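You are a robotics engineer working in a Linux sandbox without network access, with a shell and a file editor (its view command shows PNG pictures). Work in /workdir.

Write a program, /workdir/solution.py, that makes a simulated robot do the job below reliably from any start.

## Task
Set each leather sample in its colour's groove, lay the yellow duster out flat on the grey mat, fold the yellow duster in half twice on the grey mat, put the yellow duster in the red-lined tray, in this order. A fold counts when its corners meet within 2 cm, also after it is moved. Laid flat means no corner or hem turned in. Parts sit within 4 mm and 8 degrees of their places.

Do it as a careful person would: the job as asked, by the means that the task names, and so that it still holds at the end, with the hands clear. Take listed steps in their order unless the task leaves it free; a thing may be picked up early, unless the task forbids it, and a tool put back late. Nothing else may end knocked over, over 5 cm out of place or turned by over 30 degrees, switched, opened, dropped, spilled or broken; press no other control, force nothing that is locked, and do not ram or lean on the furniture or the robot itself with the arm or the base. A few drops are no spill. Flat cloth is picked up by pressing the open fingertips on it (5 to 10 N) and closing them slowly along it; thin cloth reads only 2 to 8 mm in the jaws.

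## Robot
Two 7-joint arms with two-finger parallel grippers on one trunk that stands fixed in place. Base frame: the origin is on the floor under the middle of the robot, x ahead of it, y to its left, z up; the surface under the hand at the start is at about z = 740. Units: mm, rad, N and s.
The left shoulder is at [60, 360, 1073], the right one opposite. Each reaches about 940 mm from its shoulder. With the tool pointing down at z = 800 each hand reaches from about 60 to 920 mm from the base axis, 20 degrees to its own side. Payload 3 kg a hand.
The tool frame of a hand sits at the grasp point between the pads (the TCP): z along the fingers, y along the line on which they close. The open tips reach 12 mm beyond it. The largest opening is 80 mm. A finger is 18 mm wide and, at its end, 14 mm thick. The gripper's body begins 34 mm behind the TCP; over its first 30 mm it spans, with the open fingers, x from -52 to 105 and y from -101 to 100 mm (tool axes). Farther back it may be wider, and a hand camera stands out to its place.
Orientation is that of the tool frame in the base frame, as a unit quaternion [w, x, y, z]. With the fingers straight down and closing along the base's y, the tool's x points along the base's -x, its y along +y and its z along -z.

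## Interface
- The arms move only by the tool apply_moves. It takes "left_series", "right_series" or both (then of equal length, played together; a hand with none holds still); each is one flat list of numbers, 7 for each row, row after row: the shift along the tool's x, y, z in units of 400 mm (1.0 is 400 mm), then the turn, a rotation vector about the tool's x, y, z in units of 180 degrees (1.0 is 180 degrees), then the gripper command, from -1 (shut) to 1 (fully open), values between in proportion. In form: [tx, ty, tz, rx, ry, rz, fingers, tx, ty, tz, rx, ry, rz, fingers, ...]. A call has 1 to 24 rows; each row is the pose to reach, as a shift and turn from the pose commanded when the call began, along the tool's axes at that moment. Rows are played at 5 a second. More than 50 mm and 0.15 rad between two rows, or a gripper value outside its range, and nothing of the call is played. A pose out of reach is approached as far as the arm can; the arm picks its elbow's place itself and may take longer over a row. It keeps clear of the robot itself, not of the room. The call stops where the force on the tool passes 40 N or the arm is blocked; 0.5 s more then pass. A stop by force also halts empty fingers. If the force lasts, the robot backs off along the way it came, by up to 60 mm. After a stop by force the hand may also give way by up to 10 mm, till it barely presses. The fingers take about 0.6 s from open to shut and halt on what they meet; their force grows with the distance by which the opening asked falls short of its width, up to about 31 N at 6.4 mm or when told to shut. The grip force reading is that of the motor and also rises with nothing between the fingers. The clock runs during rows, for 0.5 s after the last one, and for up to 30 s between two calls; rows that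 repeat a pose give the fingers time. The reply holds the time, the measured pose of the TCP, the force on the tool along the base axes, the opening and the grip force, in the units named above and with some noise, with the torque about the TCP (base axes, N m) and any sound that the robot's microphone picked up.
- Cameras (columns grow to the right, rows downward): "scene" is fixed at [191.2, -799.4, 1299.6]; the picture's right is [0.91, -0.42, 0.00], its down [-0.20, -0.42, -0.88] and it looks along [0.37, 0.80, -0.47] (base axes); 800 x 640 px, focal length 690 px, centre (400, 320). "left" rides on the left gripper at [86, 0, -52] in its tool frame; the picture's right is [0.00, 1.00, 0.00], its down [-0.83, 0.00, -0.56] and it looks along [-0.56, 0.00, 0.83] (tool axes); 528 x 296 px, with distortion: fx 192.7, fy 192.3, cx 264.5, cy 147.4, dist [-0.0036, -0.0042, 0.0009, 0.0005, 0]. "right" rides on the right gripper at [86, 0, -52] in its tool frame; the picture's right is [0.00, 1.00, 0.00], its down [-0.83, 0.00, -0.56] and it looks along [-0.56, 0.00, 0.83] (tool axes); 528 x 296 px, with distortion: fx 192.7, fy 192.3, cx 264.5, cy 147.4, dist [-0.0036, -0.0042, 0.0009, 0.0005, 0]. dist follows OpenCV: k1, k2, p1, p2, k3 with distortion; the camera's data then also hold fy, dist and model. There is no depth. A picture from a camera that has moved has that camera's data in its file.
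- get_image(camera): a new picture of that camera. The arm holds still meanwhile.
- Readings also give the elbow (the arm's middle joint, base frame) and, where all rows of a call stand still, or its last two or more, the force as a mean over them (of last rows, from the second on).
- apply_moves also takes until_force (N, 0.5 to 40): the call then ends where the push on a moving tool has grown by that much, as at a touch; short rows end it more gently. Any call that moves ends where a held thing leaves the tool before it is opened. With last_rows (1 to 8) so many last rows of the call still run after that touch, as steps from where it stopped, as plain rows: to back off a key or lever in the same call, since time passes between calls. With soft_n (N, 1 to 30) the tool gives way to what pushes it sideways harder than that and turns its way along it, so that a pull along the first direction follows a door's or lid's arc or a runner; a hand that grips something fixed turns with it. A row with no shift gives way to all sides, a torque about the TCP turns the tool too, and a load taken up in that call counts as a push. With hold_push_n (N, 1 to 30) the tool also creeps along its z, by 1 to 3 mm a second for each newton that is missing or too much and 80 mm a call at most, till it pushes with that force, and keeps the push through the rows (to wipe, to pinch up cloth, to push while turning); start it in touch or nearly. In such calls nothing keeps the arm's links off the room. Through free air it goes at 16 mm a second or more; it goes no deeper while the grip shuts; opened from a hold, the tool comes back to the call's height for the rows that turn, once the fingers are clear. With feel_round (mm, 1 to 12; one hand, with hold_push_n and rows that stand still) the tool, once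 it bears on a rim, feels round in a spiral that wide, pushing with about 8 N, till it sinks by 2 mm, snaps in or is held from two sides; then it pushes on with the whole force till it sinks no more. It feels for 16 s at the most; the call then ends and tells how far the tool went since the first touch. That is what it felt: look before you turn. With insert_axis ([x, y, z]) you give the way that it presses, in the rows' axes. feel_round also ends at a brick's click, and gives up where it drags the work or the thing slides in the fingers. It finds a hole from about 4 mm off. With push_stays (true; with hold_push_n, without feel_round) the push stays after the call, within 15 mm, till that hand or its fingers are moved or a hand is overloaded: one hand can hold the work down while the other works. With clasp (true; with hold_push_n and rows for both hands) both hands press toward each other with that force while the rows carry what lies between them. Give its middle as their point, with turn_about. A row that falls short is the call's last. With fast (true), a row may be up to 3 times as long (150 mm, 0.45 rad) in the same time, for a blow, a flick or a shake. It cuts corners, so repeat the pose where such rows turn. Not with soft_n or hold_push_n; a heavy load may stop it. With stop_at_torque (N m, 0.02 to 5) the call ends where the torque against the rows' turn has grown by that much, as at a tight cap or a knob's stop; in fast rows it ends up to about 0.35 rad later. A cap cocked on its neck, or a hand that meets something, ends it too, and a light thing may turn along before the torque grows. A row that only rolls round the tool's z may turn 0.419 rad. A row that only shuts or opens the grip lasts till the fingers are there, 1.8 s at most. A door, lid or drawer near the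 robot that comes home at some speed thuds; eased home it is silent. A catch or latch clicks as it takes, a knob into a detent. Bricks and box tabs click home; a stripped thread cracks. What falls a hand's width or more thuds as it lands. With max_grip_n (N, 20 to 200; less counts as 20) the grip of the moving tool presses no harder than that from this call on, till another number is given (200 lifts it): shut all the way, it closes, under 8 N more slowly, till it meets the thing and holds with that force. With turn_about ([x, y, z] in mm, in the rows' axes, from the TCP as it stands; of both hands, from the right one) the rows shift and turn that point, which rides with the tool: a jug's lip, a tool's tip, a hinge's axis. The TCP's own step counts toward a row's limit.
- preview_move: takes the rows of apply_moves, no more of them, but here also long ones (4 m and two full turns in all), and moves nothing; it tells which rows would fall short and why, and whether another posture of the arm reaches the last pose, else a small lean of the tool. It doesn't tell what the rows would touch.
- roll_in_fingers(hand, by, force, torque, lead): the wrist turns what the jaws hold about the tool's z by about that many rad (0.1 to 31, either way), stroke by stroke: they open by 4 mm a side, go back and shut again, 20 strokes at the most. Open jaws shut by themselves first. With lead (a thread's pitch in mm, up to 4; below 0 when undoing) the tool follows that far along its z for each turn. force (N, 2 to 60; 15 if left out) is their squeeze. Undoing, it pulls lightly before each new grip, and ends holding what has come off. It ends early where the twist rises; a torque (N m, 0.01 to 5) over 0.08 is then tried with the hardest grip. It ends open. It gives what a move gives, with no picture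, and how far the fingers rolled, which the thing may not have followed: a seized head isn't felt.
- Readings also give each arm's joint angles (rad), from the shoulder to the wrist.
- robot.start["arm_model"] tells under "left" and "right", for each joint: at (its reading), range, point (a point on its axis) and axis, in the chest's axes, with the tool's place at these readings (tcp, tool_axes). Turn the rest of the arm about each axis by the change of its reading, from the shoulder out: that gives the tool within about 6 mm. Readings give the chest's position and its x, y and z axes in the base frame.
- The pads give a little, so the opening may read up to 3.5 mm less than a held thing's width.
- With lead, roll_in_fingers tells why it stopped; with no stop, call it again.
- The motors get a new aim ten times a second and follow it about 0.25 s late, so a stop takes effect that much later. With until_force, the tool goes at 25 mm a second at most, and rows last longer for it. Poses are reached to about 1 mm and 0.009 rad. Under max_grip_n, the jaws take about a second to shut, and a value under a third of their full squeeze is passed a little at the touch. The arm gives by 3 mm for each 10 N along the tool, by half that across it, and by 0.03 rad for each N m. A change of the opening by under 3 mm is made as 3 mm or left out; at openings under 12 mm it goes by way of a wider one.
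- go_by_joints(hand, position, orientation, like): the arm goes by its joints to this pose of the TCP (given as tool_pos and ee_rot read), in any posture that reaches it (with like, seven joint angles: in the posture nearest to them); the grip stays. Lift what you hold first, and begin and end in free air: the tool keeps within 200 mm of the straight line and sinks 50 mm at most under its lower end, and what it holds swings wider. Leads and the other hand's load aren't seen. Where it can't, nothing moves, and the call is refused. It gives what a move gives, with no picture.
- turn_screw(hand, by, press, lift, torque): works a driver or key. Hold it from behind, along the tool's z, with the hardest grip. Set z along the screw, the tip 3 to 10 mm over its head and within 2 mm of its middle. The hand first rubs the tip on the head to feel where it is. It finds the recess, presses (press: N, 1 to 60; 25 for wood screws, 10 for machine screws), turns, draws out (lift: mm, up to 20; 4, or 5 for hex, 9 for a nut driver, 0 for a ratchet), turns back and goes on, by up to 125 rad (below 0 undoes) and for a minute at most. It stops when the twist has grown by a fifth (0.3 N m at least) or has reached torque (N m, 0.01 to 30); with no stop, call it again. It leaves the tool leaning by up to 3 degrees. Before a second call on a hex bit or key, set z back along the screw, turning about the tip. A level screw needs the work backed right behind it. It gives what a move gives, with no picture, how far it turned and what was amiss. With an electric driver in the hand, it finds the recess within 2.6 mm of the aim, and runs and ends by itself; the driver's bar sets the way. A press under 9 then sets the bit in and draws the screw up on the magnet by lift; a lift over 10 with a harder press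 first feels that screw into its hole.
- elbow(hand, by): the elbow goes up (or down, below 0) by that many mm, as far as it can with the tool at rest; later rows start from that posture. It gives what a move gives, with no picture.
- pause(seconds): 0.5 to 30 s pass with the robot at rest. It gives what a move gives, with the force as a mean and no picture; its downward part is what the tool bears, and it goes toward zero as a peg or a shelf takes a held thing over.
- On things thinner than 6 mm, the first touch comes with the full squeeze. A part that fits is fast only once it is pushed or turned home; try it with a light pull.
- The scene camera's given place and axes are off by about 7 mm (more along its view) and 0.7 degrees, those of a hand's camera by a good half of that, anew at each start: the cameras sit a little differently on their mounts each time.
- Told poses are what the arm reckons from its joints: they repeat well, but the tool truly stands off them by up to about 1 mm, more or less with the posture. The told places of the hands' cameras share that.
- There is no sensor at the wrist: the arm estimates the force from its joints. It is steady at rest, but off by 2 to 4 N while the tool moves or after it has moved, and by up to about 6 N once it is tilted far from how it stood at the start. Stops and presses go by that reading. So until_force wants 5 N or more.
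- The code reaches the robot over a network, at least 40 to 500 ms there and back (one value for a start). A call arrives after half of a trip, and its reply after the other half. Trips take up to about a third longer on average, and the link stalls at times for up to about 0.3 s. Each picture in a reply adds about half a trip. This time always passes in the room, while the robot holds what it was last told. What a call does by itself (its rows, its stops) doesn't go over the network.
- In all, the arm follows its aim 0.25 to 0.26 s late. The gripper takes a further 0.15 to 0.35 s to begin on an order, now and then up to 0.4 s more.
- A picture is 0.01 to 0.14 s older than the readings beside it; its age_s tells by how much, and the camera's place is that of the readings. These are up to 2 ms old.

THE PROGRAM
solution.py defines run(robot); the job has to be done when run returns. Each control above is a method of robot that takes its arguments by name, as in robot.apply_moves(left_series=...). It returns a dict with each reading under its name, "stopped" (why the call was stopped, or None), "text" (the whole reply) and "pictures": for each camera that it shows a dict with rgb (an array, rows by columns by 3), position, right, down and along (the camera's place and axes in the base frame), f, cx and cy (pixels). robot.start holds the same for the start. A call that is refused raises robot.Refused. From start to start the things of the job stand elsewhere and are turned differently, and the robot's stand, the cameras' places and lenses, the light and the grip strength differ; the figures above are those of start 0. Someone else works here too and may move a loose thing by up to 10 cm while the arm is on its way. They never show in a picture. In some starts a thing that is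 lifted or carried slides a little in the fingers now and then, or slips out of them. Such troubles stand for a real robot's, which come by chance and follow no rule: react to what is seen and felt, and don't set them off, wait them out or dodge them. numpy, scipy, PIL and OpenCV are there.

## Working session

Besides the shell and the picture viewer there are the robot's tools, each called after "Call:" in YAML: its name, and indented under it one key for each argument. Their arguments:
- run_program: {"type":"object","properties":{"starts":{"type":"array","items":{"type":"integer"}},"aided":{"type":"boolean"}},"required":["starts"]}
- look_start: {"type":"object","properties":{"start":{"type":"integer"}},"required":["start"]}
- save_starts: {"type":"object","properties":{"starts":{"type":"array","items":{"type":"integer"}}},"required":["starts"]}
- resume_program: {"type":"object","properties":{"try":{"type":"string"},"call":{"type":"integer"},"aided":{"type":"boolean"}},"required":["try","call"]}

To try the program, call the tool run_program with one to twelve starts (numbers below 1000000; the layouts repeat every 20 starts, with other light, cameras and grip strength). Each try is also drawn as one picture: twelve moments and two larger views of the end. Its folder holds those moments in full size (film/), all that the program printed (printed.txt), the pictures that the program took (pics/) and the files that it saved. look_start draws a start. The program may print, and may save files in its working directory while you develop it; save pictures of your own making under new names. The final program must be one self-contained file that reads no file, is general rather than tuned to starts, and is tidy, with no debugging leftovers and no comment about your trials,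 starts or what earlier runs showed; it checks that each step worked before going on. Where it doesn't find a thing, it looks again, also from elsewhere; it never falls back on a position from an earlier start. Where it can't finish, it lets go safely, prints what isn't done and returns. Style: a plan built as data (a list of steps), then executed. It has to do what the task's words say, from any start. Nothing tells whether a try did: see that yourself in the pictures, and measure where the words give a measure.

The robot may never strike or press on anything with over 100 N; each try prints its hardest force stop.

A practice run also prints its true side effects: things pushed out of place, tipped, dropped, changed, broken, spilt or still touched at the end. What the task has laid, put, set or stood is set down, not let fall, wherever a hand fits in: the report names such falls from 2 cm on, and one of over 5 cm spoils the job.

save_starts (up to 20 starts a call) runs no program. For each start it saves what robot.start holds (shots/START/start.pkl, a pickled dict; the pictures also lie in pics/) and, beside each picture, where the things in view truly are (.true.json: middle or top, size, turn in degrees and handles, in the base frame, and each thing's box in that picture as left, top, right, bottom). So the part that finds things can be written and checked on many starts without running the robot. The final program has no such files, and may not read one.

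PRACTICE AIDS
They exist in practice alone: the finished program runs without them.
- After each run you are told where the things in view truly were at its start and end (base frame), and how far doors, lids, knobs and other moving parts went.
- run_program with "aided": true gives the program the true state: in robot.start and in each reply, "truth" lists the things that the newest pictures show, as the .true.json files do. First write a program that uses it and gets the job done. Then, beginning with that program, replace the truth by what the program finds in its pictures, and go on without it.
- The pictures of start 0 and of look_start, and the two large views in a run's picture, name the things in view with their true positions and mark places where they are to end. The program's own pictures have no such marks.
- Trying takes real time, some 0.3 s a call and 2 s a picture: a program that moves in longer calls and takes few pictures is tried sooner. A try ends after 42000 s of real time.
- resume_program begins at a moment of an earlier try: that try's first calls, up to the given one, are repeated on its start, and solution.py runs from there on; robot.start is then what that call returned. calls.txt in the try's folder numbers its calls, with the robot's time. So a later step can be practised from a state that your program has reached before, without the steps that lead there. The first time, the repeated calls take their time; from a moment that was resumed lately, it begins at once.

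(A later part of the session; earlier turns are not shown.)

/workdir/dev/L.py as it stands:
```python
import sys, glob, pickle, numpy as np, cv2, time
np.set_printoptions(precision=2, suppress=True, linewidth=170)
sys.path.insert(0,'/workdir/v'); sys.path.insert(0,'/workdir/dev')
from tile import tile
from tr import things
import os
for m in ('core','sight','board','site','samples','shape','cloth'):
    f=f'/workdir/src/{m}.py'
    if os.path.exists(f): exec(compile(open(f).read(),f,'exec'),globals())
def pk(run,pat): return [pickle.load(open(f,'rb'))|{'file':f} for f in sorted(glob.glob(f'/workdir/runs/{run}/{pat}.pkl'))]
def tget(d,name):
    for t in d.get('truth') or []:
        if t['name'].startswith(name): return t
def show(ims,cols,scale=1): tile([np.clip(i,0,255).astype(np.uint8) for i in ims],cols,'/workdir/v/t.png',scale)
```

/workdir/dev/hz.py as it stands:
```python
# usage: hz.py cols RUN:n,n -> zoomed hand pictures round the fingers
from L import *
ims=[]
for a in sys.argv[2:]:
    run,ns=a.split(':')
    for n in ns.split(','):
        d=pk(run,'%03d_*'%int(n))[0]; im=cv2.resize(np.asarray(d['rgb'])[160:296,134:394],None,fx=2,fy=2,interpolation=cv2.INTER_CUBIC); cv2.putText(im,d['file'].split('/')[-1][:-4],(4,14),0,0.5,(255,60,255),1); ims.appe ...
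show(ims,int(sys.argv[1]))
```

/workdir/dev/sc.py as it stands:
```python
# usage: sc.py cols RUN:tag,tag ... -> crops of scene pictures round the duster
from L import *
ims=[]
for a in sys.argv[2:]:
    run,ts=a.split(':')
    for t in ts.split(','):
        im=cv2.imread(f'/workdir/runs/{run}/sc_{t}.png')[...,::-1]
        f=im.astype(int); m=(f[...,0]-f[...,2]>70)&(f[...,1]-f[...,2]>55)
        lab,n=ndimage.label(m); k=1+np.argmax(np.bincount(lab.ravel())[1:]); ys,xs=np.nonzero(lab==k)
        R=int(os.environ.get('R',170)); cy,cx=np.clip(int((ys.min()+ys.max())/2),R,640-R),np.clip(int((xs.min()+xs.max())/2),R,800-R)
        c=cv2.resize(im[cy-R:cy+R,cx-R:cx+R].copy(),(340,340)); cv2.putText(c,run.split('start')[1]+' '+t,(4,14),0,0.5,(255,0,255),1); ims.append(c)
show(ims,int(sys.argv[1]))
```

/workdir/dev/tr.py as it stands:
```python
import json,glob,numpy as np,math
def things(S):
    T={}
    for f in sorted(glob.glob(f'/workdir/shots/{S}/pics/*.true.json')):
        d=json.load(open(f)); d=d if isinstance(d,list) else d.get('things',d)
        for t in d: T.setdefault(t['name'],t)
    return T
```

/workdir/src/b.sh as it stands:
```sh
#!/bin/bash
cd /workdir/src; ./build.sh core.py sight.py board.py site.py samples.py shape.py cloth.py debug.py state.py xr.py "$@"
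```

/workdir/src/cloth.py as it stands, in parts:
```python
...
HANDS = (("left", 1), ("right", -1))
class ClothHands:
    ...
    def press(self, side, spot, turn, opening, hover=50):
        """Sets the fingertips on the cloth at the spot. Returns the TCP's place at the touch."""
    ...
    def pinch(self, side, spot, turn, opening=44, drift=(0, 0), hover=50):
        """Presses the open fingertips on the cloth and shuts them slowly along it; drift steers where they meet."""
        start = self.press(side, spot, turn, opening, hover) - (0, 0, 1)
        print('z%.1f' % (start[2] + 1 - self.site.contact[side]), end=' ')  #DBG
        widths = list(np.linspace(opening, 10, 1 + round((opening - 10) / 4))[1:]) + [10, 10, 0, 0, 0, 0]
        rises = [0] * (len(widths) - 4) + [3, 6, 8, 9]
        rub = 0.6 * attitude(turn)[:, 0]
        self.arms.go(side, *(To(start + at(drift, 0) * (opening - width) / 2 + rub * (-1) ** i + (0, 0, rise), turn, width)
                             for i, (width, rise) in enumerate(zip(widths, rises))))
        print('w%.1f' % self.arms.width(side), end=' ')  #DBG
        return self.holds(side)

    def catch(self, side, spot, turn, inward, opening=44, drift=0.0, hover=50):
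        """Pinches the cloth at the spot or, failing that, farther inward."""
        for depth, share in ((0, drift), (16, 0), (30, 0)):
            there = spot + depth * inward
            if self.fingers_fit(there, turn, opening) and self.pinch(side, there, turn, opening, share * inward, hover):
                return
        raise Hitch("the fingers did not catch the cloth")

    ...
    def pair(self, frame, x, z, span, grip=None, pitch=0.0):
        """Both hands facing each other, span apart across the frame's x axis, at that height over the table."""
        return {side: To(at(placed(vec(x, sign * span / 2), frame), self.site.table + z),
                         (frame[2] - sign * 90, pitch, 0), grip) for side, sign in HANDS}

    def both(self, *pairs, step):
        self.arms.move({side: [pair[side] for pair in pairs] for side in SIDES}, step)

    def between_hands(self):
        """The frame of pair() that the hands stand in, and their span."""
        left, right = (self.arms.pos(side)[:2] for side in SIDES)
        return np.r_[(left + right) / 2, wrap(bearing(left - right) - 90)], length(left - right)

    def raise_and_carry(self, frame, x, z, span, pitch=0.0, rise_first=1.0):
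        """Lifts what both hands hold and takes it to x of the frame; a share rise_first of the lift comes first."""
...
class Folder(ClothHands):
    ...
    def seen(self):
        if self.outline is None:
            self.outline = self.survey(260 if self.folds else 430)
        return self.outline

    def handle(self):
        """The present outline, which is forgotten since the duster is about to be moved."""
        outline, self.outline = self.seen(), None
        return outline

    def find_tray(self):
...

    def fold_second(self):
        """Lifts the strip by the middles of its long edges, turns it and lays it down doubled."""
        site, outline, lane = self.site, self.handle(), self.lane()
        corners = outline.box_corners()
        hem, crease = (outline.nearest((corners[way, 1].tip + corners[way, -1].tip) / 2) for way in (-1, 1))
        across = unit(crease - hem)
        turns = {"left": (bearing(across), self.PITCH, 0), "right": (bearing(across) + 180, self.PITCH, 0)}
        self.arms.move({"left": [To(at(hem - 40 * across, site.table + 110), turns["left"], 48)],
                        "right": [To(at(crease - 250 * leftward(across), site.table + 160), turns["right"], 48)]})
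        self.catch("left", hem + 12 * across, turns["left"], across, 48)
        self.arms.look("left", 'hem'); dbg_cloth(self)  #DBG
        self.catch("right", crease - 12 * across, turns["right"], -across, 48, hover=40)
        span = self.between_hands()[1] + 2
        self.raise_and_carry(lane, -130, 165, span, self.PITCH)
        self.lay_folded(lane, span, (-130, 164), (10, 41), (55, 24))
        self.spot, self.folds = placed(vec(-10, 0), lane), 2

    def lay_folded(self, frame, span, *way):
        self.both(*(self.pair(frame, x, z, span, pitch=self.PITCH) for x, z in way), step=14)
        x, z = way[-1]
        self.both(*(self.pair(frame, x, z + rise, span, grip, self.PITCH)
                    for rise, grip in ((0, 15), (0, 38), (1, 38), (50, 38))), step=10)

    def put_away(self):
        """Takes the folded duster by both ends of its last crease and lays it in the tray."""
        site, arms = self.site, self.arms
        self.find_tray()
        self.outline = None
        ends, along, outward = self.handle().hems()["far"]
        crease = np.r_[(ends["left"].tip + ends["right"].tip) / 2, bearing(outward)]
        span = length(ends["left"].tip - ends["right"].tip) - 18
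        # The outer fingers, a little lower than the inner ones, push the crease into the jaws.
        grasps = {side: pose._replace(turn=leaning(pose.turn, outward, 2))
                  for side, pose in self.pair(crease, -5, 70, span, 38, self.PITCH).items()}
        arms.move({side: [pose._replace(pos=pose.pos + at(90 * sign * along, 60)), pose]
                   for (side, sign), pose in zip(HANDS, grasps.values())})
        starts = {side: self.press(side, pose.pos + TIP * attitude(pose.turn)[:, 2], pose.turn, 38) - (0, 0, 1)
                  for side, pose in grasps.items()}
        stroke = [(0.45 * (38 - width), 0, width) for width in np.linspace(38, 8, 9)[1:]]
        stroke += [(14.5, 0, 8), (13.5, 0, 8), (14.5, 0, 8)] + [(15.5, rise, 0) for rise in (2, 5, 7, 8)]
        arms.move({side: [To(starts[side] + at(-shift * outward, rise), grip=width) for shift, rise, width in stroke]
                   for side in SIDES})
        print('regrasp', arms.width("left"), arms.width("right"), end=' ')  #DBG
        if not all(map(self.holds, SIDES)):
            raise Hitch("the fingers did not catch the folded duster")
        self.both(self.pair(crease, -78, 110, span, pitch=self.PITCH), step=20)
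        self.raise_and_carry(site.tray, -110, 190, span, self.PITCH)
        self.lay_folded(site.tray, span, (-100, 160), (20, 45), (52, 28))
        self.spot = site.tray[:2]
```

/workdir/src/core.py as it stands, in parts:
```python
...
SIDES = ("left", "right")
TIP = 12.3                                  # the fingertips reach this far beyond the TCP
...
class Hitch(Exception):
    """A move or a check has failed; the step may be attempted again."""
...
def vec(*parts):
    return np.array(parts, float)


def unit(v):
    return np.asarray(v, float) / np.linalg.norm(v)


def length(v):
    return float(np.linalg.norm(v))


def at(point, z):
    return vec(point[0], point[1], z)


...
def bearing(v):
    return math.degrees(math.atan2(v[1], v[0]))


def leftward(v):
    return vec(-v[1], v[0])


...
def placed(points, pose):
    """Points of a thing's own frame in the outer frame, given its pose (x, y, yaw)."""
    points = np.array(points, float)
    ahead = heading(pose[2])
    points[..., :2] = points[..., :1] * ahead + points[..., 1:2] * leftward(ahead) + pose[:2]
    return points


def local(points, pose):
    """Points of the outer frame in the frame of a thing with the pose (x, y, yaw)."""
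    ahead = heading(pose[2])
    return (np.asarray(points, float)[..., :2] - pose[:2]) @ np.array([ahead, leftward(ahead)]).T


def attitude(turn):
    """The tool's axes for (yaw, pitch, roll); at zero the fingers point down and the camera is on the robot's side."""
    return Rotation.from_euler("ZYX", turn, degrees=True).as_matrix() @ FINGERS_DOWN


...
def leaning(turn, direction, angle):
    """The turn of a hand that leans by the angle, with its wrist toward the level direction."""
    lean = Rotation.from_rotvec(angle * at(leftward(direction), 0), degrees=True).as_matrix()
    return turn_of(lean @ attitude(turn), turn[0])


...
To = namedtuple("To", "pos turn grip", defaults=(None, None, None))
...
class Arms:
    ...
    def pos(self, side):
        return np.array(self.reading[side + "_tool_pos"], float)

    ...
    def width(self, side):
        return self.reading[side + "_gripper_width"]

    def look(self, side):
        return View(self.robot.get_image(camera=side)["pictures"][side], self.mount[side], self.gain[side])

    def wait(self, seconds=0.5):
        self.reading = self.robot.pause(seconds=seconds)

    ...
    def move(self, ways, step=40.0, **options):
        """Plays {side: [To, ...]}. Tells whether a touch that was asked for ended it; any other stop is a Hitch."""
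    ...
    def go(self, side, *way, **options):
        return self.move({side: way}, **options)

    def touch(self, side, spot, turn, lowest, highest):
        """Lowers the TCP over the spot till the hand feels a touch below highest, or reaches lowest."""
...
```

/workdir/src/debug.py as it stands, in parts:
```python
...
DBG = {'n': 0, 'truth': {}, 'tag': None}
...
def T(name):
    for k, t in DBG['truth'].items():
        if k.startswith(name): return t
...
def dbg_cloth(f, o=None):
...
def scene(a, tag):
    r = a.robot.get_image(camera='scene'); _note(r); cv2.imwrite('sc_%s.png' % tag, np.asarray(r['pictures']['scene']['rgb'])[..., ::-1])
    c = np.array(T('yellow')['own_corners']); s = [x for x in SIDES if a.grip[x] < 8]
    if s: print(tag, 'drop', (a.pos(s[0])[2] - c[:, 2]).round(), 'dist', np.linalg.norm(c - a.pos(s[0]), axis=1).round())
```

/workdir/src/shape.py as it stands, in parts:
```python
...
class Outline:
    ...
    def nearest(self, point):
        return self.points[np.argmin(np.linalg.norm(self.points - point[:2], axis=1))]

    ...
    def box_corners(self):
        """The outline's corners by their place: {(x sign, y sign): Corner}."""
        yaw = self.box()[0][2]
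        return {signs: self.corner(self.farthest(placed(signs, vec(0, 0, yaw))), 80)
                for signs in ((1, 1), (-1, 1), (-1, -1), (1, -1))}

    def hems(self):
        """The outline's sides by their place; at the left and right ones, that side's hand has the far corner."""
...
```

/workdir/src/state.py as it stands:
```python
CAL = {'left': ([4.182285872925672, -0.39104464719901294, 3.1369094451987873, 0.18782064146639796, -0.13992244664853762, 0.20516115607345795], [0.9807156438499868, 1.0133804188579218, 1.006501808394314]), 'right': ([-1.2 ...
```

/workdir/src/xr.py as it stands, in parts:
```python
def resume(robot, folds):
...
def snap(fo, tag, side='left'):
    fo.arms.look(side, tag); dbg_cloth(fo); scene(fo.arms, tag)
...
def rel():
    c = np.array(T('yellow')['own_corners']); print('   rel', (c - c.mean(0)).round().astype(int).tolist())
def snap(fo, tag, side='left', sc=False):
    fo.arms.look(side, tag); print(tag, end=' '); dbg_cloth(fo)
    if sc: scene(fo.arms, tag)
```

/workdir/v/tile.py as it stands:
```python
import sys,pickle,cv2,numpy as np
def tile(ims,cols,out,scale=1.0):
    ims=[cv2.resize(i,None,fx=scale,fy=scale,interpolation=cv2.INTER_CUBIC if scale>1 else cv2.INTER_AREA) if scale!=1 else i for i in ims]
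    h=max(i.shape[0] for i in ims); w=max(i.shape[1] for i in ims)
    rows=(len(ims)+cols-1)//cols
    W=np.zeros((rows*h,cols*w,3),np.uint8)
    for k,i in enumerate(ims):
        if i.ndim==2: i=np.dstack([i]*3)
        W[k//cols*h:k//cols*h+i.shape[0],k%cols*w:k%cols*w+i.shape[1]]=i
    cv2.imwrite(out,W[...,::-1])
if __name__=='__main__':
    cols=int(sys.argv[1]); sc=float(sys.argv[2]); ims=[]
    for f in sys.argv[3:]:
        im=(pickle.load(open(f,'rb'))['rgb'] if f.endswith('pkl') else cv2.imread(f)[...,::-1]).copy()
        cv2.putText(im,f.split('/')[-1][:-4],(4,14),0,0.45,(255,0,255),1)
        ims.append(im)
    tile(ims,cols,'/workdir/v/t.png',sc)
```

Call:
resume_program:
  try: "055_start13"
  call: 161
  aided: true

```text
start 13: the program ran to its end; ended at 366 s after 10 calls; force stops 0; side effects: none; picture: runs/056_start13/film.png
truly, at the start (base frame, mm): grooved sample board middle [350.0, -280.0, 748.0], turned 75.0 degrees; tan leather sample middle [614.0, -340.0, 745.0], turned -93.0 degrees; black leather sample middle [512.0, -381.0, 745.0], turned -87.0 degrees; red leather sample middle [638.0, -387.0, 745.0], turned -76.0 degrees; teal leather sample middle [519.0, -248.0, 747.0], turned 5.0 degrees; brown studded leather sample middle [637.0, -441.0, 745.0], turned -74.0 degrees; silver glitter leather sample middle [499.0, -322.0, 745.0], turned -89.0 degrees; pink glitter leather sample middle [606.0, -272.0, 745.0], turned 128.0 degrees; yellow duster middle [657.0, 306.0, 757.0], its own corners [[749.0, 354.0, 741.0], [752.0, 270.0, 741.0], [562.0, 304.0, 742.0], [643.0, 391.0, 741.0]], 26% lying open; grey mat top [467.0, -40.0, 742.0], turned 90.0 degrees; cloth tray top [369.0, 273.0, 744.0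], turned -94.0 degrees; sample leaflet middle [813.0, -261.0, 873.0], turned -88.0 degrees; red-lined tray middle [369.0, 273.0, 752.0], turned -94.0 degrees; folded teal t-shirt middle [423.0, -602.0, 771.0], turned -89.0 degrees
truly, at the end (base frame, mm): grooved sample board middle [350.0, -280.0, 748.0], turned 75.0 degrees; tan leather sample middle [614.0, -340.0, 745.0], turned -93.0 degrees; black leather sample middle [512.0, -381.0, 745.0], turned -87.0 degrees; red leather sample middle [638.0, -387.0, 745.0], turned -76.0 degrees; teal leather sample middle [519.0, -248.0, 747.0], turned 5.0 degrees; brown studded leather sample middle [637.0, -441.0, 745.0], turned -74.0 degrees; silver glitter leather sample middle [499.0, -322.0, 745.0], turned -89.0 degrees; pink glitter leather sample middle [606.0, -272.0, 745.0], turned 128.0 degrees; yellow duster middle [483.0, -2.0, 746.0], its own corners [[411.0, 68.0, 744.0], [413.0, 67.0, 743.0], [422.0, 64.0, 743.0], [418.0, 70.0, 744.0]], 26% lying open; grey mat top [467.0, -40.0, 742.0], turned 90.0 degrees; cloth tray top [369.0, 273.0, 744.0], turned -94.0 degrees; red-lined tray middle [369.0, 273.0, 752.0], turned -94.0 degrees; sample leaflet middle [813.0, -261.0, 873.0], turned -88.0 degrees
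fwd (373, 380, 0) 12 left hand would fall short: row 9, 10, 11, 12 (row 9: the arm would meet the robot's body; short by 29.0 mm and 0.0 rad; another posture of the arm reaches the last pose)
back 11 every row is in reach
fwd22 9 every row is in reach
fwd (387, 206, 0) 9 left hand would fall short: row 5, 6, 8 (row 5: the arm would meet the robot's body; short by 3.0 mm and 0.0 rad; another posture of the arm reaches the last pose) right hand would fall short: row 8 (row 8: the arm would meet the other arm; short by 21.0 mm and 0.0 rad; no clear posture reaches the last pose from here; it does w
back 8 every row is in reach
fwd22 6 left hand would fall short: row 5, 6 (row 5: the arm would meet the other arm; short by 14.0 mm and 0.0 rad; another posture of the arm reaches the last pose)
366.3 101
```

```bash
cd /workdir/src; python3 - <<'EOF'
s=open('cloth.py').read()
s=s.replace('''        start = self.press(side, spot, turn, opening, hover) - (0, 0, 1)
        print('z%.1f' % (start[2] + 1 - self.site.contact[side]), end=' ')  #DBG
''','''        self.press(side, spot, turn, opening, hover)
        return self.gather(side, turn, opening, drift)

    def gather(self, side, turn, opening, drift=(0, 0)):
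        start = self.arms.pos(side) - (0, 0, 1)
        print('z%.1f' % (start[2] + 1 - self.site.contact[side]), end=' ')  #DBG
''')
i=s.index('    def fold_second(self)'); j=s.index('    def lay_folded')
s=s[:i]+'''    def take_lower_hem(self, hem, inward):
        """Takes the lower of two hems that lie on each other; the upper one, which a pinch would catch, is slid back."""
        arms, turn = self.arms, (bearing(inward), 0, 0)
        touched = self.press("left", hem + 14 * inward, turn, 44)
        level, slid = touched[2], touched + at(17 * inward, -1)
        arms.go("left", To(touched - (0, 0, 1)), To(slid), To(slid + (0, 0, 7)), step=4)
        arms.go("left", To(at(hem - 12 * inward, level + 6)), To(at(hem - 12 * inward, level + 0.3)),
                To(at(hem + 2 * inward, level + 0.3)), step=5)
        arms.touch("left", hem + 2 * inward, turn, level - 6, level + 5)
        if not self.gather("left", turn, 44):
            raise Hitch("the fingers did not catch the lower hem")
        arms.go("left", To(arms.pos("left") + (0, 0, 6), (turn[0], self.PITCH, 0)), step=10)

    def fold_second(self):
        """Lifts the strip by the middles of its long edges, turns it and lays it down doubled."""
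        site, outline, lane = self.site, self.handle(), self.lane()
        corners = outline.box_corners()
        hem, crease = (outline.nearest((corners[way, 1].tip + corners[way, -1].tip) / 2) for way in (-1, 1))
        across = unit(crease - hem)
        hem, crease = (spot - 3 * leftward(across) for spot in (hem, crease))
        turn = (bearing(across) + 180, self.PITCH, 0)
        self.arms.move({"left": [To(at(hem - 40 * across, site.table + 110), (bearing(across), 0, 0), 44)],
                        "right": [To(at(crease - 250 * leftward(across), site.table + 160), turn, 44)]})
        self.take_lower_hem(hem, across)
        self.arms.look("left", 'hem'); dbg_cloth(self)  #DBG
        self.catch("right", crease - 7 * across, turn, -across, hover=40)
        span = self.between_hands()[1] - 2
        self.raise_and_carry(lane, -130, 165, span, self.PITCH)
        self.lay_folded(lane, span, (-130, 164), (10, 41), (75, 24))
        self.spot, self.folds = placed(vec(10, 0), lane), 2

'''+s[j:]
s=s.replace('''        self.raise_and_carry(site.tray, -110, 190, span, self.PITCH)
        self.lay_folded(site.tray, span, (-100, 160), (20, 45), (52, 28))''','''        self.raise_and_carry(site.tray, 105, 190, span, self.PITCH)
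        self.arms.look("left", 'hang'); dbg_cloth(self); scene(arms, 'hang')  #DBG
        self.lay_folded(site.tray, span, (100, 160), (-20, 45), (-52, 28))''')
open('cloth.py','w').write(s)
EOF
cat > x9.py <<'EOF'
def run(robot):
  try:
    site, fo, a = resume(robot, 2)
    fo.put_away(); fo.seen(); rel(); scene(a, 'end')
    c = np.array(T('yellow')['own_corners']); print(local(c, site.tray).round())
  except Exception as e: print(traceback.format_exc()[-400:])
  print(robot.pause(seconds=0.5)['time_s'], round(_time.time() - _T0))
EOF
./b.sh x9.py
```

```text
built
```

Call:
resume_program:
  try: "055_start13"
  call: 161
  aided: true

```text
start 13: the program ran to its end; ended at 401 s after 25 calls; force stops 0; side effects: none; picture: runs/057_start13/film.png
truly, at the start (base frame, mm): grooved sample board middle [350.0, -280.0, 748.0], turned 75.0 degrees; tan leather sample middle [614.0, -340.0, 745.0], turned -93.0 degrees; black leather sample middle [512.0, -381.0, 745.0], turned -87.0 degrees; red leather sample middle [638.0, -387.0, 745.0], turned -76.0 degrees; teal leather sample middle [519.0, -248.0, 747.0], turned 5.0 degrees; brown studded leather sample middle [637.0, -441.0, 745.0], turned -74.0 degrees; silver glitter leather sample middle [499.0, -322.0, 745.0], turned -89.0 degrees; pink glitter leather sample middle [606.0, -272.0, 745.0], turned 128.0 degrees; yellow duster middle [657.0, 306.0, 757.0], its own corners [[749.0, 354.0, 741.0], [752.0, 270.0, 741.0], [562.0, 304.0, 742.0], [643.0, 391.0, 741.0]], 26% lying open; grey mat top [467.0, -40.0, 742.0], turned 90.0 degrees; cloth tray top [369.0, 273.0, 744.0], turned -94.0 degrees; sample leaflet middle [813.0, -261.0, 873.0], turned -88.0 degrees; red-lined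 tray middle [369.0, 273.0, 752.0], turned -94.0 degrees; folded teal t-shirt middle [423.0, -602.0, 771.0], turned -89.0 degrees
truly, at the end (base frame, mm): grooved sample board middle [350.0, -280.0, 748.0], turned 75.0 degrees; tan leather sample middle [614.0, -340.0, 745.0], turned -93.0 degrees; black leather sample middle [512.0, -381.0, 745.0], turned -87.0 degrees; red leather sample middle [638.0, -387.0, 745.0], turned -76.0 degrees; teal leather sample middle [519.0, -248.0, 747.0], turned 5.0 degrees; brown studded leather sample middle [637.0, -441.0, 745.0], turned -74.0 degrees; silver glitter leather sample middle [499.0, -322.0, 745.0], turned -89.0 degrees; pink glitter leather sample middle [606.0, -272.0, 745.0], turned 128.0 degrees; yellow duster middle [375.0, 257.0, 752.0], its own corners [[471.0, 270.0, 772.0], [474.0, 273.0, 775.0], [448.0, 334.0, 745.0], [316.0, 315.0, 744.0]], 27% lying open; grey mat top [467.0, -40.0, 742.0], turned 90.0 degrees; cloth tray top [369.0, 273.0, 744.0], turned -94.0 degrees; red-lined tray middle [369.0, 273.0, 752.0], turned -94.0 degrees
tray [-1.3 -0.9  1. ] [ 0.   39.11  0.  ]
[4 t369 open 0.26 cov 0.25 box 154 149@18,36 dent 4 fl 5 5 1 1 z 2 1 1 2 gaps 2 6 7 7 9 12]
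regrasp 1.6 3.9 [5 t391 open 0.11 z 7 6 45 76 gaps 8 42 69 72 105 109]
hang drop [182. 183. 144. 113.] dist [192. 194. 144. 116.]
STOP 399.8 ['survey:1319', 'seen:1464', 'run:1819', '<module>:75'] stopped in row 2 (left hand): the arm was blocked (arm near the other arm); the commanded pose is now the meas
("right"), "left": site.aside("left")[:1]})
    ~~~~~~~~~^^^^^^^^^^^^^^^^^^^^^^^^^^^^^^^^^^^^^^^^^^^^^^^^^^^^^^^^^^^^^^^^
  File "solution.py", line 1736, in move
    r = _move(self, ways, *a, **k)
  File "solution.py", line 257, in move
    raise Hitch(stopped)
<run_path>.Hitch: stopped in row 2 (left hand): the arm was blocked (arm near the other arm); the commanded pose is now the measured one

400.9 79
```

```bash
cd /workdir/dev; ls ../runs/057_start13/ ../runs/057_start13/film; R=130 python3 sc.py 1 057_start13:hang; cp ../v/t.png ../v/t2.png; python3 - <<'EOF'
from L import *
d=pk('057_start13','004_*')[0]; im=np.asarray(d['rgb']); a=cv2.imread('/workdir/v/t2.png')[...,::-1]
b=cv2.resize(im[0:220,150:380],(340,340)); d=pk('057_start13','005_*')[0]; c=cv2.resize(np.asarray(d['rgb']),(606,340))
cv2.imwrite('/workdir/v/t.png',np.hstack([b,a,c])[...,::-1])
EOF
```

```text
../runs/057_start13/:
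000_l_resume.pkl
001_l_find_tray.pkl
002_l_find_tray.pkl
003_l_put_away.pkl
004_l_put_away.pkl
005_l_hang.pkl
calls.txt
film
film.png
pics
printed.txt
sc_hang.png
solution.py

../runs/057_start13/film:
00_359s.png
01_359s.png
02_379s.png
03_379s.png
04_379s.png
05_379s.png
06_391s.png
07_391s.png
08_391s.png
09_391s.png
10_401s.png
11_401s.png
```

View /workdir/v/t.png

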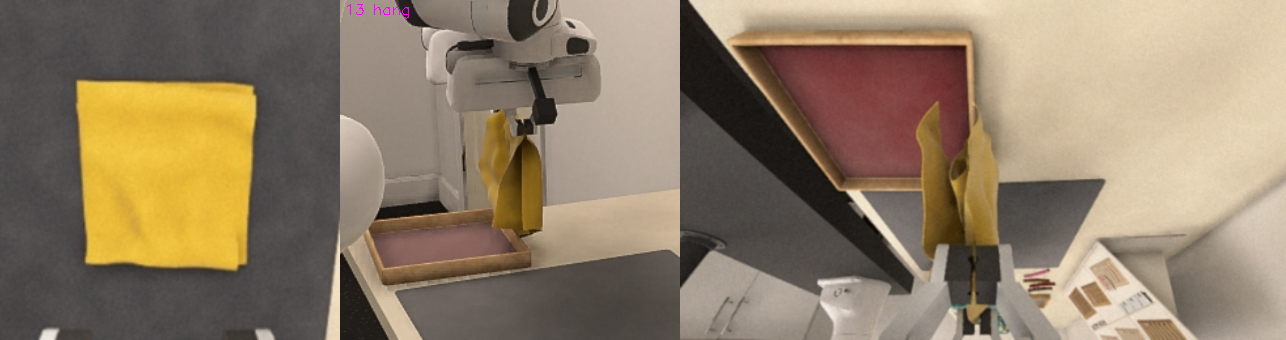

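```bash
cd /workdir/src; cat > x9.py <<'EOF'
def run(robot):
  try:
    site, fo, a = resume(robot, 2); self = fo
    ends, along, outward = self.handle().hems()["far"]
    crease = np.r_[(ends["left"].tip + ends["right"].tip) / 2, bearing(outward)]
    span = length(ends["left"].tip - ends["right"].tip) - 18
    tip = ends['left'].tip
    a.go('left', To(at(tip + 25 * along - 10 * outward, site.table + 60), (bearing(outward) - 90, 0, 0), 80)); a.look('left', 'near')
    a.go('left', To(at(tip - 10 * along - 10 * outward, site.table + 30), (bearing(outward) - 90, 0, 0), 80)); a.look('left', 'near')
    W = 52; turn = leaning((bearing(outward) - 90, 0, 0), outward, 3.5)
    spot = tip - 11 * along - (W / 2 - 8) * outward
    p = self.press('left', spot, turn, W); print('z', p[2] - 754.3); a.look('left', 'set')
    p = p - (0, 0, 1)
    for ws in ((48, 44, 40, 36), (32, 28, 24, 20), (16, 12, 10, 10)):
        a.go('left', *(To(p + at(-0.48 * (W - w) * outward + 0.3 * (-1) ** i * along, 0), grip=w) for i, w in enumerate(ws))); a.look('left', 'w%d' % ws[-1]); p[2] += 1
    a.go('left', *(To(p + at(-0.48 * W * outward, r), grip=0) for r in (2, 5, 7, 8))); print('w', a.width('left')); snap(fo, 'shut')
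    a.go('left', To(a.pos('left') + at(-15 * outward, 40)), step=10); snap(fo, 'up', sc=True)
  except Exception as e: print(traceback.format_exc()[-400:])
  print(robot.pause(seconds=0.5)['time_s'], round(_time.time() - _T0))
EOF
./b.sh x9.py
```

```text
built
```

Call:
resume_program:
  try: "055_start13"
  call: 161
  aided: true

```text
start 13: the program ran to its end; ended at 383 s after 25 calls; force stops 0; side effects: duster is still touched; picture: runs/058_start13/film.png
truly, at the start (base frame, mm): grooved sample board middle [350.0, -280.0, 748.0], turned 75.0 degrees; tan leather sample middle [614.0, -340.0, 745.0], turned -93.0 degrees; black leather sample middle [512.0, -381.0, 745.0], turned -87.0 degrees; red leather sample middle [638.0, -387.0, 745.0], turned -76.0 degrees; teal leather sample middle [519.0, -248.0, 747.0], turned 5.0 degrees; brown studded leather sample middle [637.0, -441.0, 745.0], turned -74.0 degrees; silver glitter leather sample middle [499.0, -322.0, 745.0], turned -89.0 degrees; pink glitter leather sample middle [606.0, -272.0, 745.0], turned 128.0 degrees; yellow duster middle [657.0, 306.0, 757.0], its own corners [[749.0, 354.0, 741.0], [752.0, 270.0, 741.0], [562.0, 304.0, 742.0], [643.0, 391.0, 741.0]], 26% lying open; grey mat top [467.0, -40.0, 742.0], turned 90.0 degrees; cloth tray top [369.0, 273.0, 744.0], turned -94.0 degrees; sample leaflet middle [813.0, -261.0, 873.0], turned -88.0 degrees; red-lined tray middle [369.0, 273.0, 752.0], turned -94.0 degrees; folded teal t-shirt middle [423.0, -602.0, 771.0], turned -89.0 degrees
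truly, at the end (base frame, mm): grooved sample board middle [350.0, -280.0, 748.0], turned 75.0 degrees; tan leather sample middle [614.0, -340.0, 745.0], turned -93.0 degrees; black leather sample middle [512.0, -381.0, 745.0], turned -87.0 degrees; red leather sample middle [638.0, -387.0, 745.0], turned -76.0 degrees; teal leather sample middle [519.0, -248.0, 747.0], turned 5.0 degrees; brown studded leather sample middle [637.0, -441.0, 745.0], turned -74.0 degrees; silver glitter leather sample middle [499.0, -322.0, 745.0], turned -89.0 degrees; pink glitter leather sample middle [606.0, -272.0, 745.0], turned 128.0 degrees; yellow duster middle [476.0, 0.0, 754.0], its own corners [[404.0, 66.0, 743.0], [406.0, 64.0, 743.0], [418.0, 64.0, 743.0], [414.0, 70.0, 745.0]], 22% lying open; grey mat top [467.0, -40.0, 742.0], turned 90.0 degrees; cloth tray top [369.0, 273.0, 744.0], turned -94.0 degrees; red-lined tray middle [369.0, 273.0, 752.0], turned -94.0 degrees; folded teal t-shirt middle [423.0, -602.0, 771.0], turned -89.0 degrees; folded teal t-shirt middle [426.0, -598.0, 750.0], turned -91.0 degrees; blue-lined tray middle [632.0, -605.0, 750.0], turned -90.0 degrees; pink tin middle [407.0, -805.0, 755.0], turned -90.0 degrees
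[2 t364 open 0.26 cov 0.25 box 154 148@18,36 dent 3 fl 5 4 2 2 z 2 1 1 2 gaps 2 6 7 7 9 12]
z 2.300000000000068
w 9.8
shut [9 t380 open 0.24 z 2 1 1 3 gaps 3 5 9 11 11 12]
up [10 t382 open 0.22 z 1 1 1 3 gaps 3 7 10 11 12 14]
up drop [62. 62. 62. 60.] dist [118. 116. 107. 109.]
383.2 44
```

```bash
cd /workdir/dev; ls ../runs/058_start13/*.pkl; sed -i 's/\[160:296,134:394\]/[int(os.environ.get("R0",160)):int(os.environ.get("R0",160))+136,134:394]/' hz.py; R0=140 python3 hz.py 2 058_start13:2,3,4,5,6,7,8,9
```

```text
../runs/058_start13/000_l_resume.pkl
../runs/058_start13/001_l_run.pkl
../runs/058_start13/002_l_run.pkl
../runs/058_start13/003_l_near.pkl
../runs/058_start13/004_l_near.pkl
../runs/058_start13/005_l_set.pkl
../runs/058_start13/006_l_w36.pkl
../runs/058_start13/007_l_w20.pkl
../runs/058_start13/008_l_w10.pkl
../runs/058_start13/009_l_shut.pkl
../runs/058_start13/010_l_up.pkl
```

View /workdir/v/t.png

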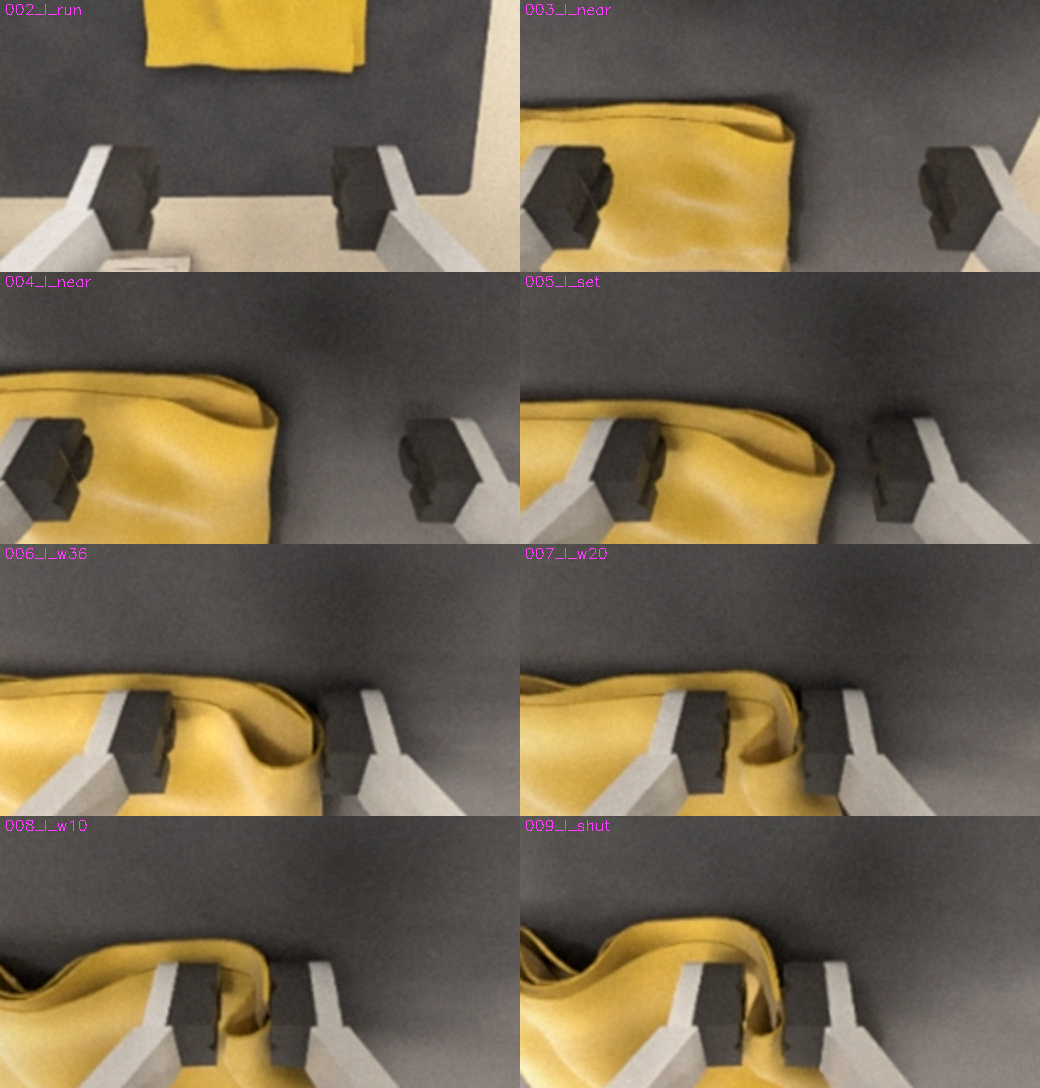

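```bash
cd /workdir/src; python3 - <<'EOF'
s=open('cloth.py').read()
i=s.index('    def lay_folded')
s=s[:i]+'''    def lay_folded(self, frame, span, *way):
        """Draws the hanging duster down along the way of (x, z), and lets go of it with a short stroke onward."""
        self.both(*(self.pair(frame, x, z, span, pitch=self.PITCH) for x, z in way), step=14)
        (x, z), onward = way[-1], np.sign(way[-1][0] - way[0][0])
        self.both(*(self.pair(frame, x + onward * shift, z + rise, span, grip, self.PITCH)
                    for shift, rise, grip in ((0, 0, 15), (2, 0, 38), (12, 1, 38), (14, 50, 38))), step=10)
        self.both(self.pair(frame, x, z + 120, span + 160), step=40)

    def take_packet(self, opening):
        """Takes the folded duster by both ends of its last crease. Returns the crease's frame and the hands' span."""
        arms = self.arms
        ends, along, outward = self.handle().hems()["far"]
        crease = np.r_[(ends["left"].tip + ends["right"].tip) / 2, bearing(outward)]
        span = length(ends["left"].tip - ends["right"].tip) - 26
        # The outer fingers, a little lower than the inner ones, push all layers of the crease up into the jaws.
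        grasps = {side: pose._replace(turn=leaning(pose.turn, outward, 3))
                  for side, pose in self.pair(crease, 8 - opening / 2, 70, span, opening, self.PITCH).items()}
        arms.move({side: [pose._replace(pos=pose.pos + at(90 * sign * along, 60)), pose]
                   for (side, sign), pose in zip(HANDS, grasps.values())})
        starts = {side: self.press(side, pose.pos + TIP * attitude(pose.turn)[:, 2], pose.turn, opening) - (0, 0, 1)
                  for side, pose in grasps.items()}
        stroke = [(width, 0) for width in np.linspace(opening, 10, 11)[1:]] + [(11, 0), (10, 0), (0, 2), (0, 5), (0, 7), (0, 8), (0, 9)]
        arms.move({side: [To(starts[side] + at(-0.47 * (opening - width) * outward, rise), grip=width) for width, rise in stroke]
                   for side in SIDES})
        print('regrasp', arms.width("left"), arms.width("right"), end=' ')  #DBG
        self.arms.look("left", 'regrasp'); self.arms.look("right", 'regrasp'); dbg_cloth(self)  #DBG
        if min(map(arms.width, SIDES)) < 2.8:
            raise Hitch("the fingers did not catch all layers of the folded duster")
        return crease, span

    def put_away(self):
        """Lifts the folded duster off the mat and lays it in the tray, toward the robot."""
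        site = self.site
        self.find_tray()
        self.outline = None
        crease, span = self.take_packet(48)
        self.both(self.pair(crease, -90, 100, span, pitch=self.PITCH), step=20)
        self.raise_and_carry(site.tray, 92, 175, span, self.PITCH)
        self.arms.look("left", 'hang'); dbg_cloth(self); scene(self.arms, 'hang'); print(self.arms.width("left"), self.arms.width("right"))  #DBG
        self.lay_folded(site.tray, span, (88, 138), (-10, 45), (-42, 28))
        self.spot = site.tray[:2]
'''
open('cloth.py','w').write(s)
EOF
cat > x9.py <<'EOF'
def run(robot):
  try:
    site, fo, a = resume(robot, 2)
    fo.put_away(); fo.seen(); rel(); scene(a, 'end')
    c = np.array(T('yellow')['own_corners']); print(local(c, site.tray).round().tolist())
  except Exception as e: print(traceback.format_exc()[-400:])
  print(robot.pause(seconds=0.5)['time_s'], round(_time.time() - _T0))
EOF
./b.sh x9.py
```

```text
built
```

Call:
resume_program:
  try: "055_start13"
  call: 161
  aided: true

```text
start 13: the program ran to its end; ended at 387 s after 20 calls; force stops 0; side effects: duster is still touched; picture: runs/059_start13/film.png
truly, at the start (base frame, mm): grooved sample board middle [350.0, -280.0, 748.0], turned 75.0 degrees; tan leather sample middle [614.0, -340.0, 745.0], turned -93.0 degrees; black leather sample middle [512.0, -381.0, 745.0], turned -87.0 degrees; red leather sample middle [638.0, -387.0, 745.0], turned -76.0 degrees; teal leather sample middle [519.0, -248.0, 747.0], turned 5.0 degrees; brown studded leather sample middle [637.0, -441.0, 745.0], turned -74.0 degrees; silver glitter leather sample middle [499.0, -322.0, 745.0], turned -89.0 degrees; pink glitter leather sample middle [606.0, -272.0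, 745.0], turned 128.0 degrees; yellow duster middle [657.0, 306.0, 757.0], its own corners [[749.0, 354.0, 741.0], [752.0, 270.0, 741.0], [562.0, 304.0, 742.0], [643.0, 391.0, 741.0]], 26% lying open; grey mat top [467.0, -40.0, 742.0], turned 90.0 degrees; cloth tray top [369.0, 273.0, 744.0], turned -94.0 degrees; sample leaflet middle [813.0, -261.0, 873.0], turned -88.0 degrees; red-lined tray middle [369.0, 273.0, 752.0], turned -94.0 degrees; folded teal t-shirt middle [423.0, -602.0, 771.0], turned -89.0 degrees
truly, at the end (base frame, mm): grooved sample board middle [350.0, -280.0, 748.0], turned 75.0 degrees; tan leather sample middle [614.0, -340.0, 745.0], turned -93.0 degrees; black leather sample middle [512.0, -381.0, 745.0], turned -87.0 degrees; red leather sample middle [638.0, -387.0, 745.0], turned -76.0 degrees; teal leather sample middle [519.0, -248.0, 747.0], turned 5.0 degrees; brown studded leather sample middle [637.0, -441.0, 745.0], turned -74.0 degrees; silver glitter leather sample middle [499.0, -322.0, 745.0], turned -89.0 degrees; pink glitter leather sample middle [606.0, -272.0, 745.0], turned 128.0 degrees; yellow duster middle [469.0, -1.0, 748.0], its own corners [[401.0, 68.0, 744.0], [403.0, 67.0, 743.0], [412.0, 66.0, 743.0], [412.0, 71.0, 745.0]], 23% lying open; grey mat top [467.0, -40.0, 742.0], turned 90.0 degrees; cloth tray top [369.0, 273.0, 744.0], turned -94.0 degrees; red-lined tray middle [369.0, 273.0, 752.0], turned -94.0 degrees; sample leaflet middle [813.0, -261.0, 873.0], turned -88.0 degrees
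tray [-1.7 -1.1  1. ] [ 0.   39.01  0.  ]
[4 t369 open 0.26 cov 0.25 box 155 148@18,36 dent 3 fl 5 6 2 2 z 2 1 1 2 gaps 2 6 7 7 9 12]
regrasp 10.1 2.7 [6 t386 open 0.23 z 2 1 1 3 gaps 2 5 9 10 11 11]
un
    fo.put_away(); fo.seen(); rel(); scene(a, 'end')
    ~~~~~~~~~~~^^
  File "solution.py", line 1715, in put_away
    crease, span = self.take_packet(48)
                   ~~~~~~~~~~~~~~~~^^^^
  File "solution.py", line 1707, in take_packet
    raise Hitch("the fingers did not catch all layers of the folded duster")
<run_path>.Hitch: the fingers did not catch all layers of the folded duster

387.2 42
```

```bash
cd /workdir/dev; R0=140 python3 hz.py 2 059_start13:5,6
```

```text
(no output)
```

View /workdir/v/t.png

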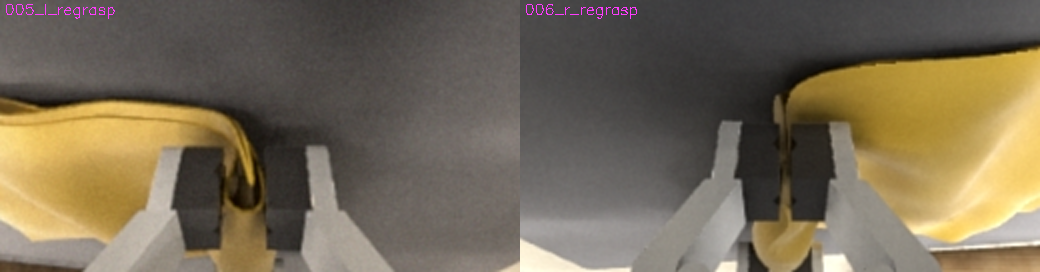

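```bash
cd /workdir/src; python3 - <<'EOF'
s=open('cloth.py').read()
s=s.replace('''        if min(map(arms.width, SIDES)) < 2.8:
            raise Hitch("the fingers did not catch all layers of the folded duster")
''','''        print(arms.reading['left_grasp_force'], arms.reading['right_grasp_force']); arms.wait(1); print(arms.width('left'), arms.reading['left_grasp_force'])  #DBG
        if not all(map(self.holds, SIDES)):
            raise Hitch("the fingers did not catch the folded duster")
''')
open('cloth.py','w').write(s)
EOF
./b.sh x9.py
```

```text
built
```

Call:
resume_program:
  try: "055_start13"
  call: 161
  aided: true

```text
start 13: the program ran to its end; ended at 413 s after 33 calls; force stops 0; side effects: none; picture: runs/060_start13/film.png
truly, at the start (base frame, mm): grooved sample board middle [350.0, -280.0, 748.0], turned 75.0 degrees; tan leather sample middle [614.0, -340.0, 745.0], turned -93.0 degrees; black leather sample middle [512.0, -381.0, 745.0], turned -87.0 degrees; red leather sample middle [638.0, -387.0, 745.0], turned -76.0 degrees; teal leather sample middle [519.0, -248.0, 747.0], turned 5.0 degrees; brown studded leather sample middle [637.0, -441.0, 745.0], turned -74.0 degrees; silver glitter leather sample middle [499.0, -322.0, 745.0], turned -89.0 degrees; pink glitter leather sample middle [606.0, -272.0, 745.0], turned 128.0 degrees; yellow duster middle [657.0, 306.0, 757.0], its own corners [[749.0, 354.0, 741.0], [752.0, 270.0, 741.0], [562.0, 304.0, 742.0], [643.0, 391.0, 741.0]], 26% lying open; grey mat top [467.0, -40.0, 742.0], turned 90.0 degrees; cloth tray top [369.0, 273.0, 744.0], turned -94.0 degrees; sample leaflet middle [813.0, -261.0, 873.0], turned -88.0 degrees; red-lined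 tray middle [369.0, 273.0, 752.0], turned -94.0 degrees; folded teal t-shirt middle [423.0, -602.0, 771.0], turned -89.0 degrees
truly, at the end (base frame, mm): grooved sample board middle [350.0, -280.0, 748.0], turned 75.0 degrees; tan leather sample middle [614.0, -340.0, 745.0], turned -93.0 degrees; black leather sample middle [512.0, -381.0, 745.0], turned -87.0 degrees; red leather sample middle [638.0, -387.0, 745.0], turned -76.0 degrees; teal leather sample middle [519.0, -248.0, 747.0], turned 5.0 degrees; brown studded leather sample middle [637.0, -441.0, 745.0], turned -74.0 degrees; silver glitter leather sample middle [499.0, -322.0, 745.0], turned -89.0 degrees; pink glitter leather sample middle [606.0, -272.0, 745.0], turned 128.0 degrees; yellow duster middle [370.0, 255.0, 755.0], its own corners [[443.0, 257.0, 751.0], [429.0, 228.0, 744.0], [454.0, 321.0, 745.0], [378.0, 324.0, 760.0]], 26% lying open; grey mat top [467.0, -40.0, 742.0], turned 90.0 degrees; cloth tray top [369.0, 273.0, 744.0], turned -94.0 degrees; red-lined tray middle [369.0, 273.0, 752.0], turned -94.0 degrees; folded teal t-shirt middle [423.0, -602.0, 771.0], turned -89.0 degrees; folded teal t-shirt middle [426.0, -598.0, 750.0], turned -91.0 degrees; blue-lined tray middle [632.0, -605.0, 750.0], turned -90.0 degrees; pink tin middle [407.0, -805.0, 755.0], turned -90.0 degrees
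tray [-1.9  0.9  1. ] [ 0.   39.23  0.  ]
[4 t371 open 0.26 cov 0.25 box 154 148@18,36 dent 3 fl 5 5 2 1 z 2 1 1 2 gaps 2 6 7 7 9 12]
regrasp 10.1 3.9 [6 t386 open 0.23 z 2 1 1 3 gaps 3 6 9 10 10 11]
29.4 9.9
10.1 29.3
[7 t393 open 0.09 z 3 6 31 44 gaps 9 17 76 83 85 91]
hang drop [171. 169. 143. 130.] dist [187. 188. 143. 130.]
10.1 3.9
untwist [-1.382, -1.042, 1.506, 2.416, 0.932, 1.562, -0.557] [-0.182, -0.037, 0.38, 2.503, 0.101, 1.072, 0.133] None
[8 t412 open 0.26 cov 0.26 box 165 164@-90,298 dent 28 fl 5 4 2 8 z 9 2 3 18 gaps 33 65 78 94 96 110]
   rel [[17, -26, 1], [3, -54, -6], [28, 38, -5], [-48, 42, 10]]
[[77.0, -13.0], [64.0, -43.0], [84.0, 52.0], [8.0, 51.0]]
413.1 98
```

```bash
cd /workdir/src; python3 - <<'EOF'
s=open('cloth.py').read()
s=s.replace("self.take_packet(48)","self.take_packet(60)").replace("leaning(pose.turn, outward, 3))","leaning(pose.turn, outward, 2))").replace("np.linspace(opening, 10, 11)","np.linspace(opening, 10, 13)")
s=s.replace("tip) - 26\n","tip) - 30\n")
s=s.replace("        print(arms.reading['left_grasp_force'], arms.reading['right_grasp_force']); arms.wait(1); print(arms.width('left'), arms.reading['left_grasp_force'])  #DBG\n","")
s=s.replace("(88, 138), (-10, 45), (-42, 28))","(88, 130), (0, 45), (-35, 28))").replace("site.tray, 92, 175,","site.tray, 92, 170,").replace("crease, -90, 100,","crease, -100, 90,")
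open('cloth.py','w').write(s)
EOF
./b.sh x9.py
```

```text
built
```

Call:
resume_program:
  try: "055_start13"
  call: 161
  aided: true

```text
start 13: the program ran to its end; ended at 412 s after 32 calls; force stops 0; side effects: none; picture: runs/061_start13/film.png
truly, at the start (base frame, mm): grooved sample board middle [350.0, -280.0, 748.0], turned 75.0 degrees; tan leather sample middle [614.0, -340.0, 745.0], turned -93.0 degrees; black leather sample middle [512.0, -381.0, 745.0], turned -87.0 degrees; red leather sample middle [638.0, -387.0, 745.0], turned -76.0 degrees; teal leather sample middle [519.0, -248.0, 747.0], turned 5.0 degrees; brown studded leather sample middle [637.0, -441.0, 745.0], turned -74.0 degrees; silver glitter leather sample middle [499.0, -322.0, 745.0], turned -89.0 degrees; pink glitter leather sample middle [606.0, -272.0, 745.0], turned 128.0 degrees; yellow duster middle [657.0, 306.0, 757.0], its own corners [[749.0, 354.0, 741.0], [752.0, 270.0, 741.0], [562.0, 304.0, 742.0], [643.0, 391.0, 741.0]], 26% lying open; grey mat top [467.0, -40.0, 742.0], turned 90.0 degrees; cloth tray top [369.0, 273.0, 744.0], turned -94.0 degrees; sample leaflet middle [813.0, -261.0, 873.0], turned -88.0 degrees; red-lined tray middle [369.0, 273.0, 752.0], turned -94.0 degrees; folded teal t-shirt middle [423.0, -602.0, 771.0], turned -89.0 degrees
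truly, at the end (base frame, mm): grooved sample board middle [350.0, -280.0, 748.0], turned 75.0 degrees; tan leather sample middle [614.0, -340.0, 745.0], turned -93.0 degrees; black leather sample middle [512.0, -381.0, 745.0], turned -87.0 degrees; red leather sample middle [638.0, -387.0, 745.0], turned -76.0 degrees; teal leather sample middle [519.0, -248.0, 747.0], turned 5.0 degrees; brown studded leather sample middle [637.0, -441.0, 745.0], turned -74.0 degrees; silver glitter leather sample middle [499.0, -322.0, 745.0], turned -89.0 degrees; pink glitter leather sample middle [606.0, -272.0, 745.0], turned 128.0 degrees; yellow duster middle [370.0, 273.0, 752.0], its own corners [[408.0, 335.0, 746.0], [406.0, 336.0, 745.0], [456.0, 334.0, 745.0], [410.0, 339.0, 755.0]], 25% lying open; grey mat top [467.0, -40.0, 742.0], turned 90.0 degrees; cloth tray top [369.0, 273.0, 744.0], turned -94.0 degrees; red-lined tray middle [369.0, 273.0, 752.0], turned -94.0 degrees; folded teal t-shirt middle [423.0, -602.0, 771.0], turned -89.0 degrees; folded teal t-shirt middle [426.0, -598.0, 750.0], turned -91.0 degrees; blue-lined tray middle [632.0, -605.0, 750.0], turned -90.0 degrees; pink tin middle [407.0, -805.0, 755.0], turned -90.0 degrees
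tray [-1.1  0.3 -1. ] [ 0.   38.09  0.  ]
[4 t371 open 0.26 cov 0.25 box 153 148@18,36 dent 3 fl 5 4 1 1 z 2 1 1 2 gaps 2 6 7 7 9 12]
regrasp 3.5 3.1 [6 t386 open 0.20 z 3 1 1 3 gaps 8 9 10 10 10 18]
[7 t392 open 0.08 z 54 41 29 66 gaps 13 15 27 31 34 41]
hang drop [115. 128. 140. 103.] dist [116. 130. 140. 104.]
3.5 3.1
SHORT left lay_folded [324. 335. 818.] [326. 335. 779.] 
SHORT right lay_folded [314. 220. 818.] [316. 220. 772.] 
untwist [-1.367, -0.941, 1.513, 2.426, 0.876, 1.487, -0.51] [-0.216, -0.037, 0.415, 2.505, 0.105, 1.063, 0.126] None
[8 t410 open 0.25 cov 0.25 box 161 159@-85,312 dent 14 fl 11 2 7 10 z 4 3 3 13 gaps 2 10 11 47 48 50]
   rel [[-12, -1, -2], [-14, 0, -3], [36, -2, -3], [-10, 3, 7]]
[[35.0, 65.0], [32.0, 66.0], [82.0, 68.0], [36.0, 69.0]]
411.8 98
```

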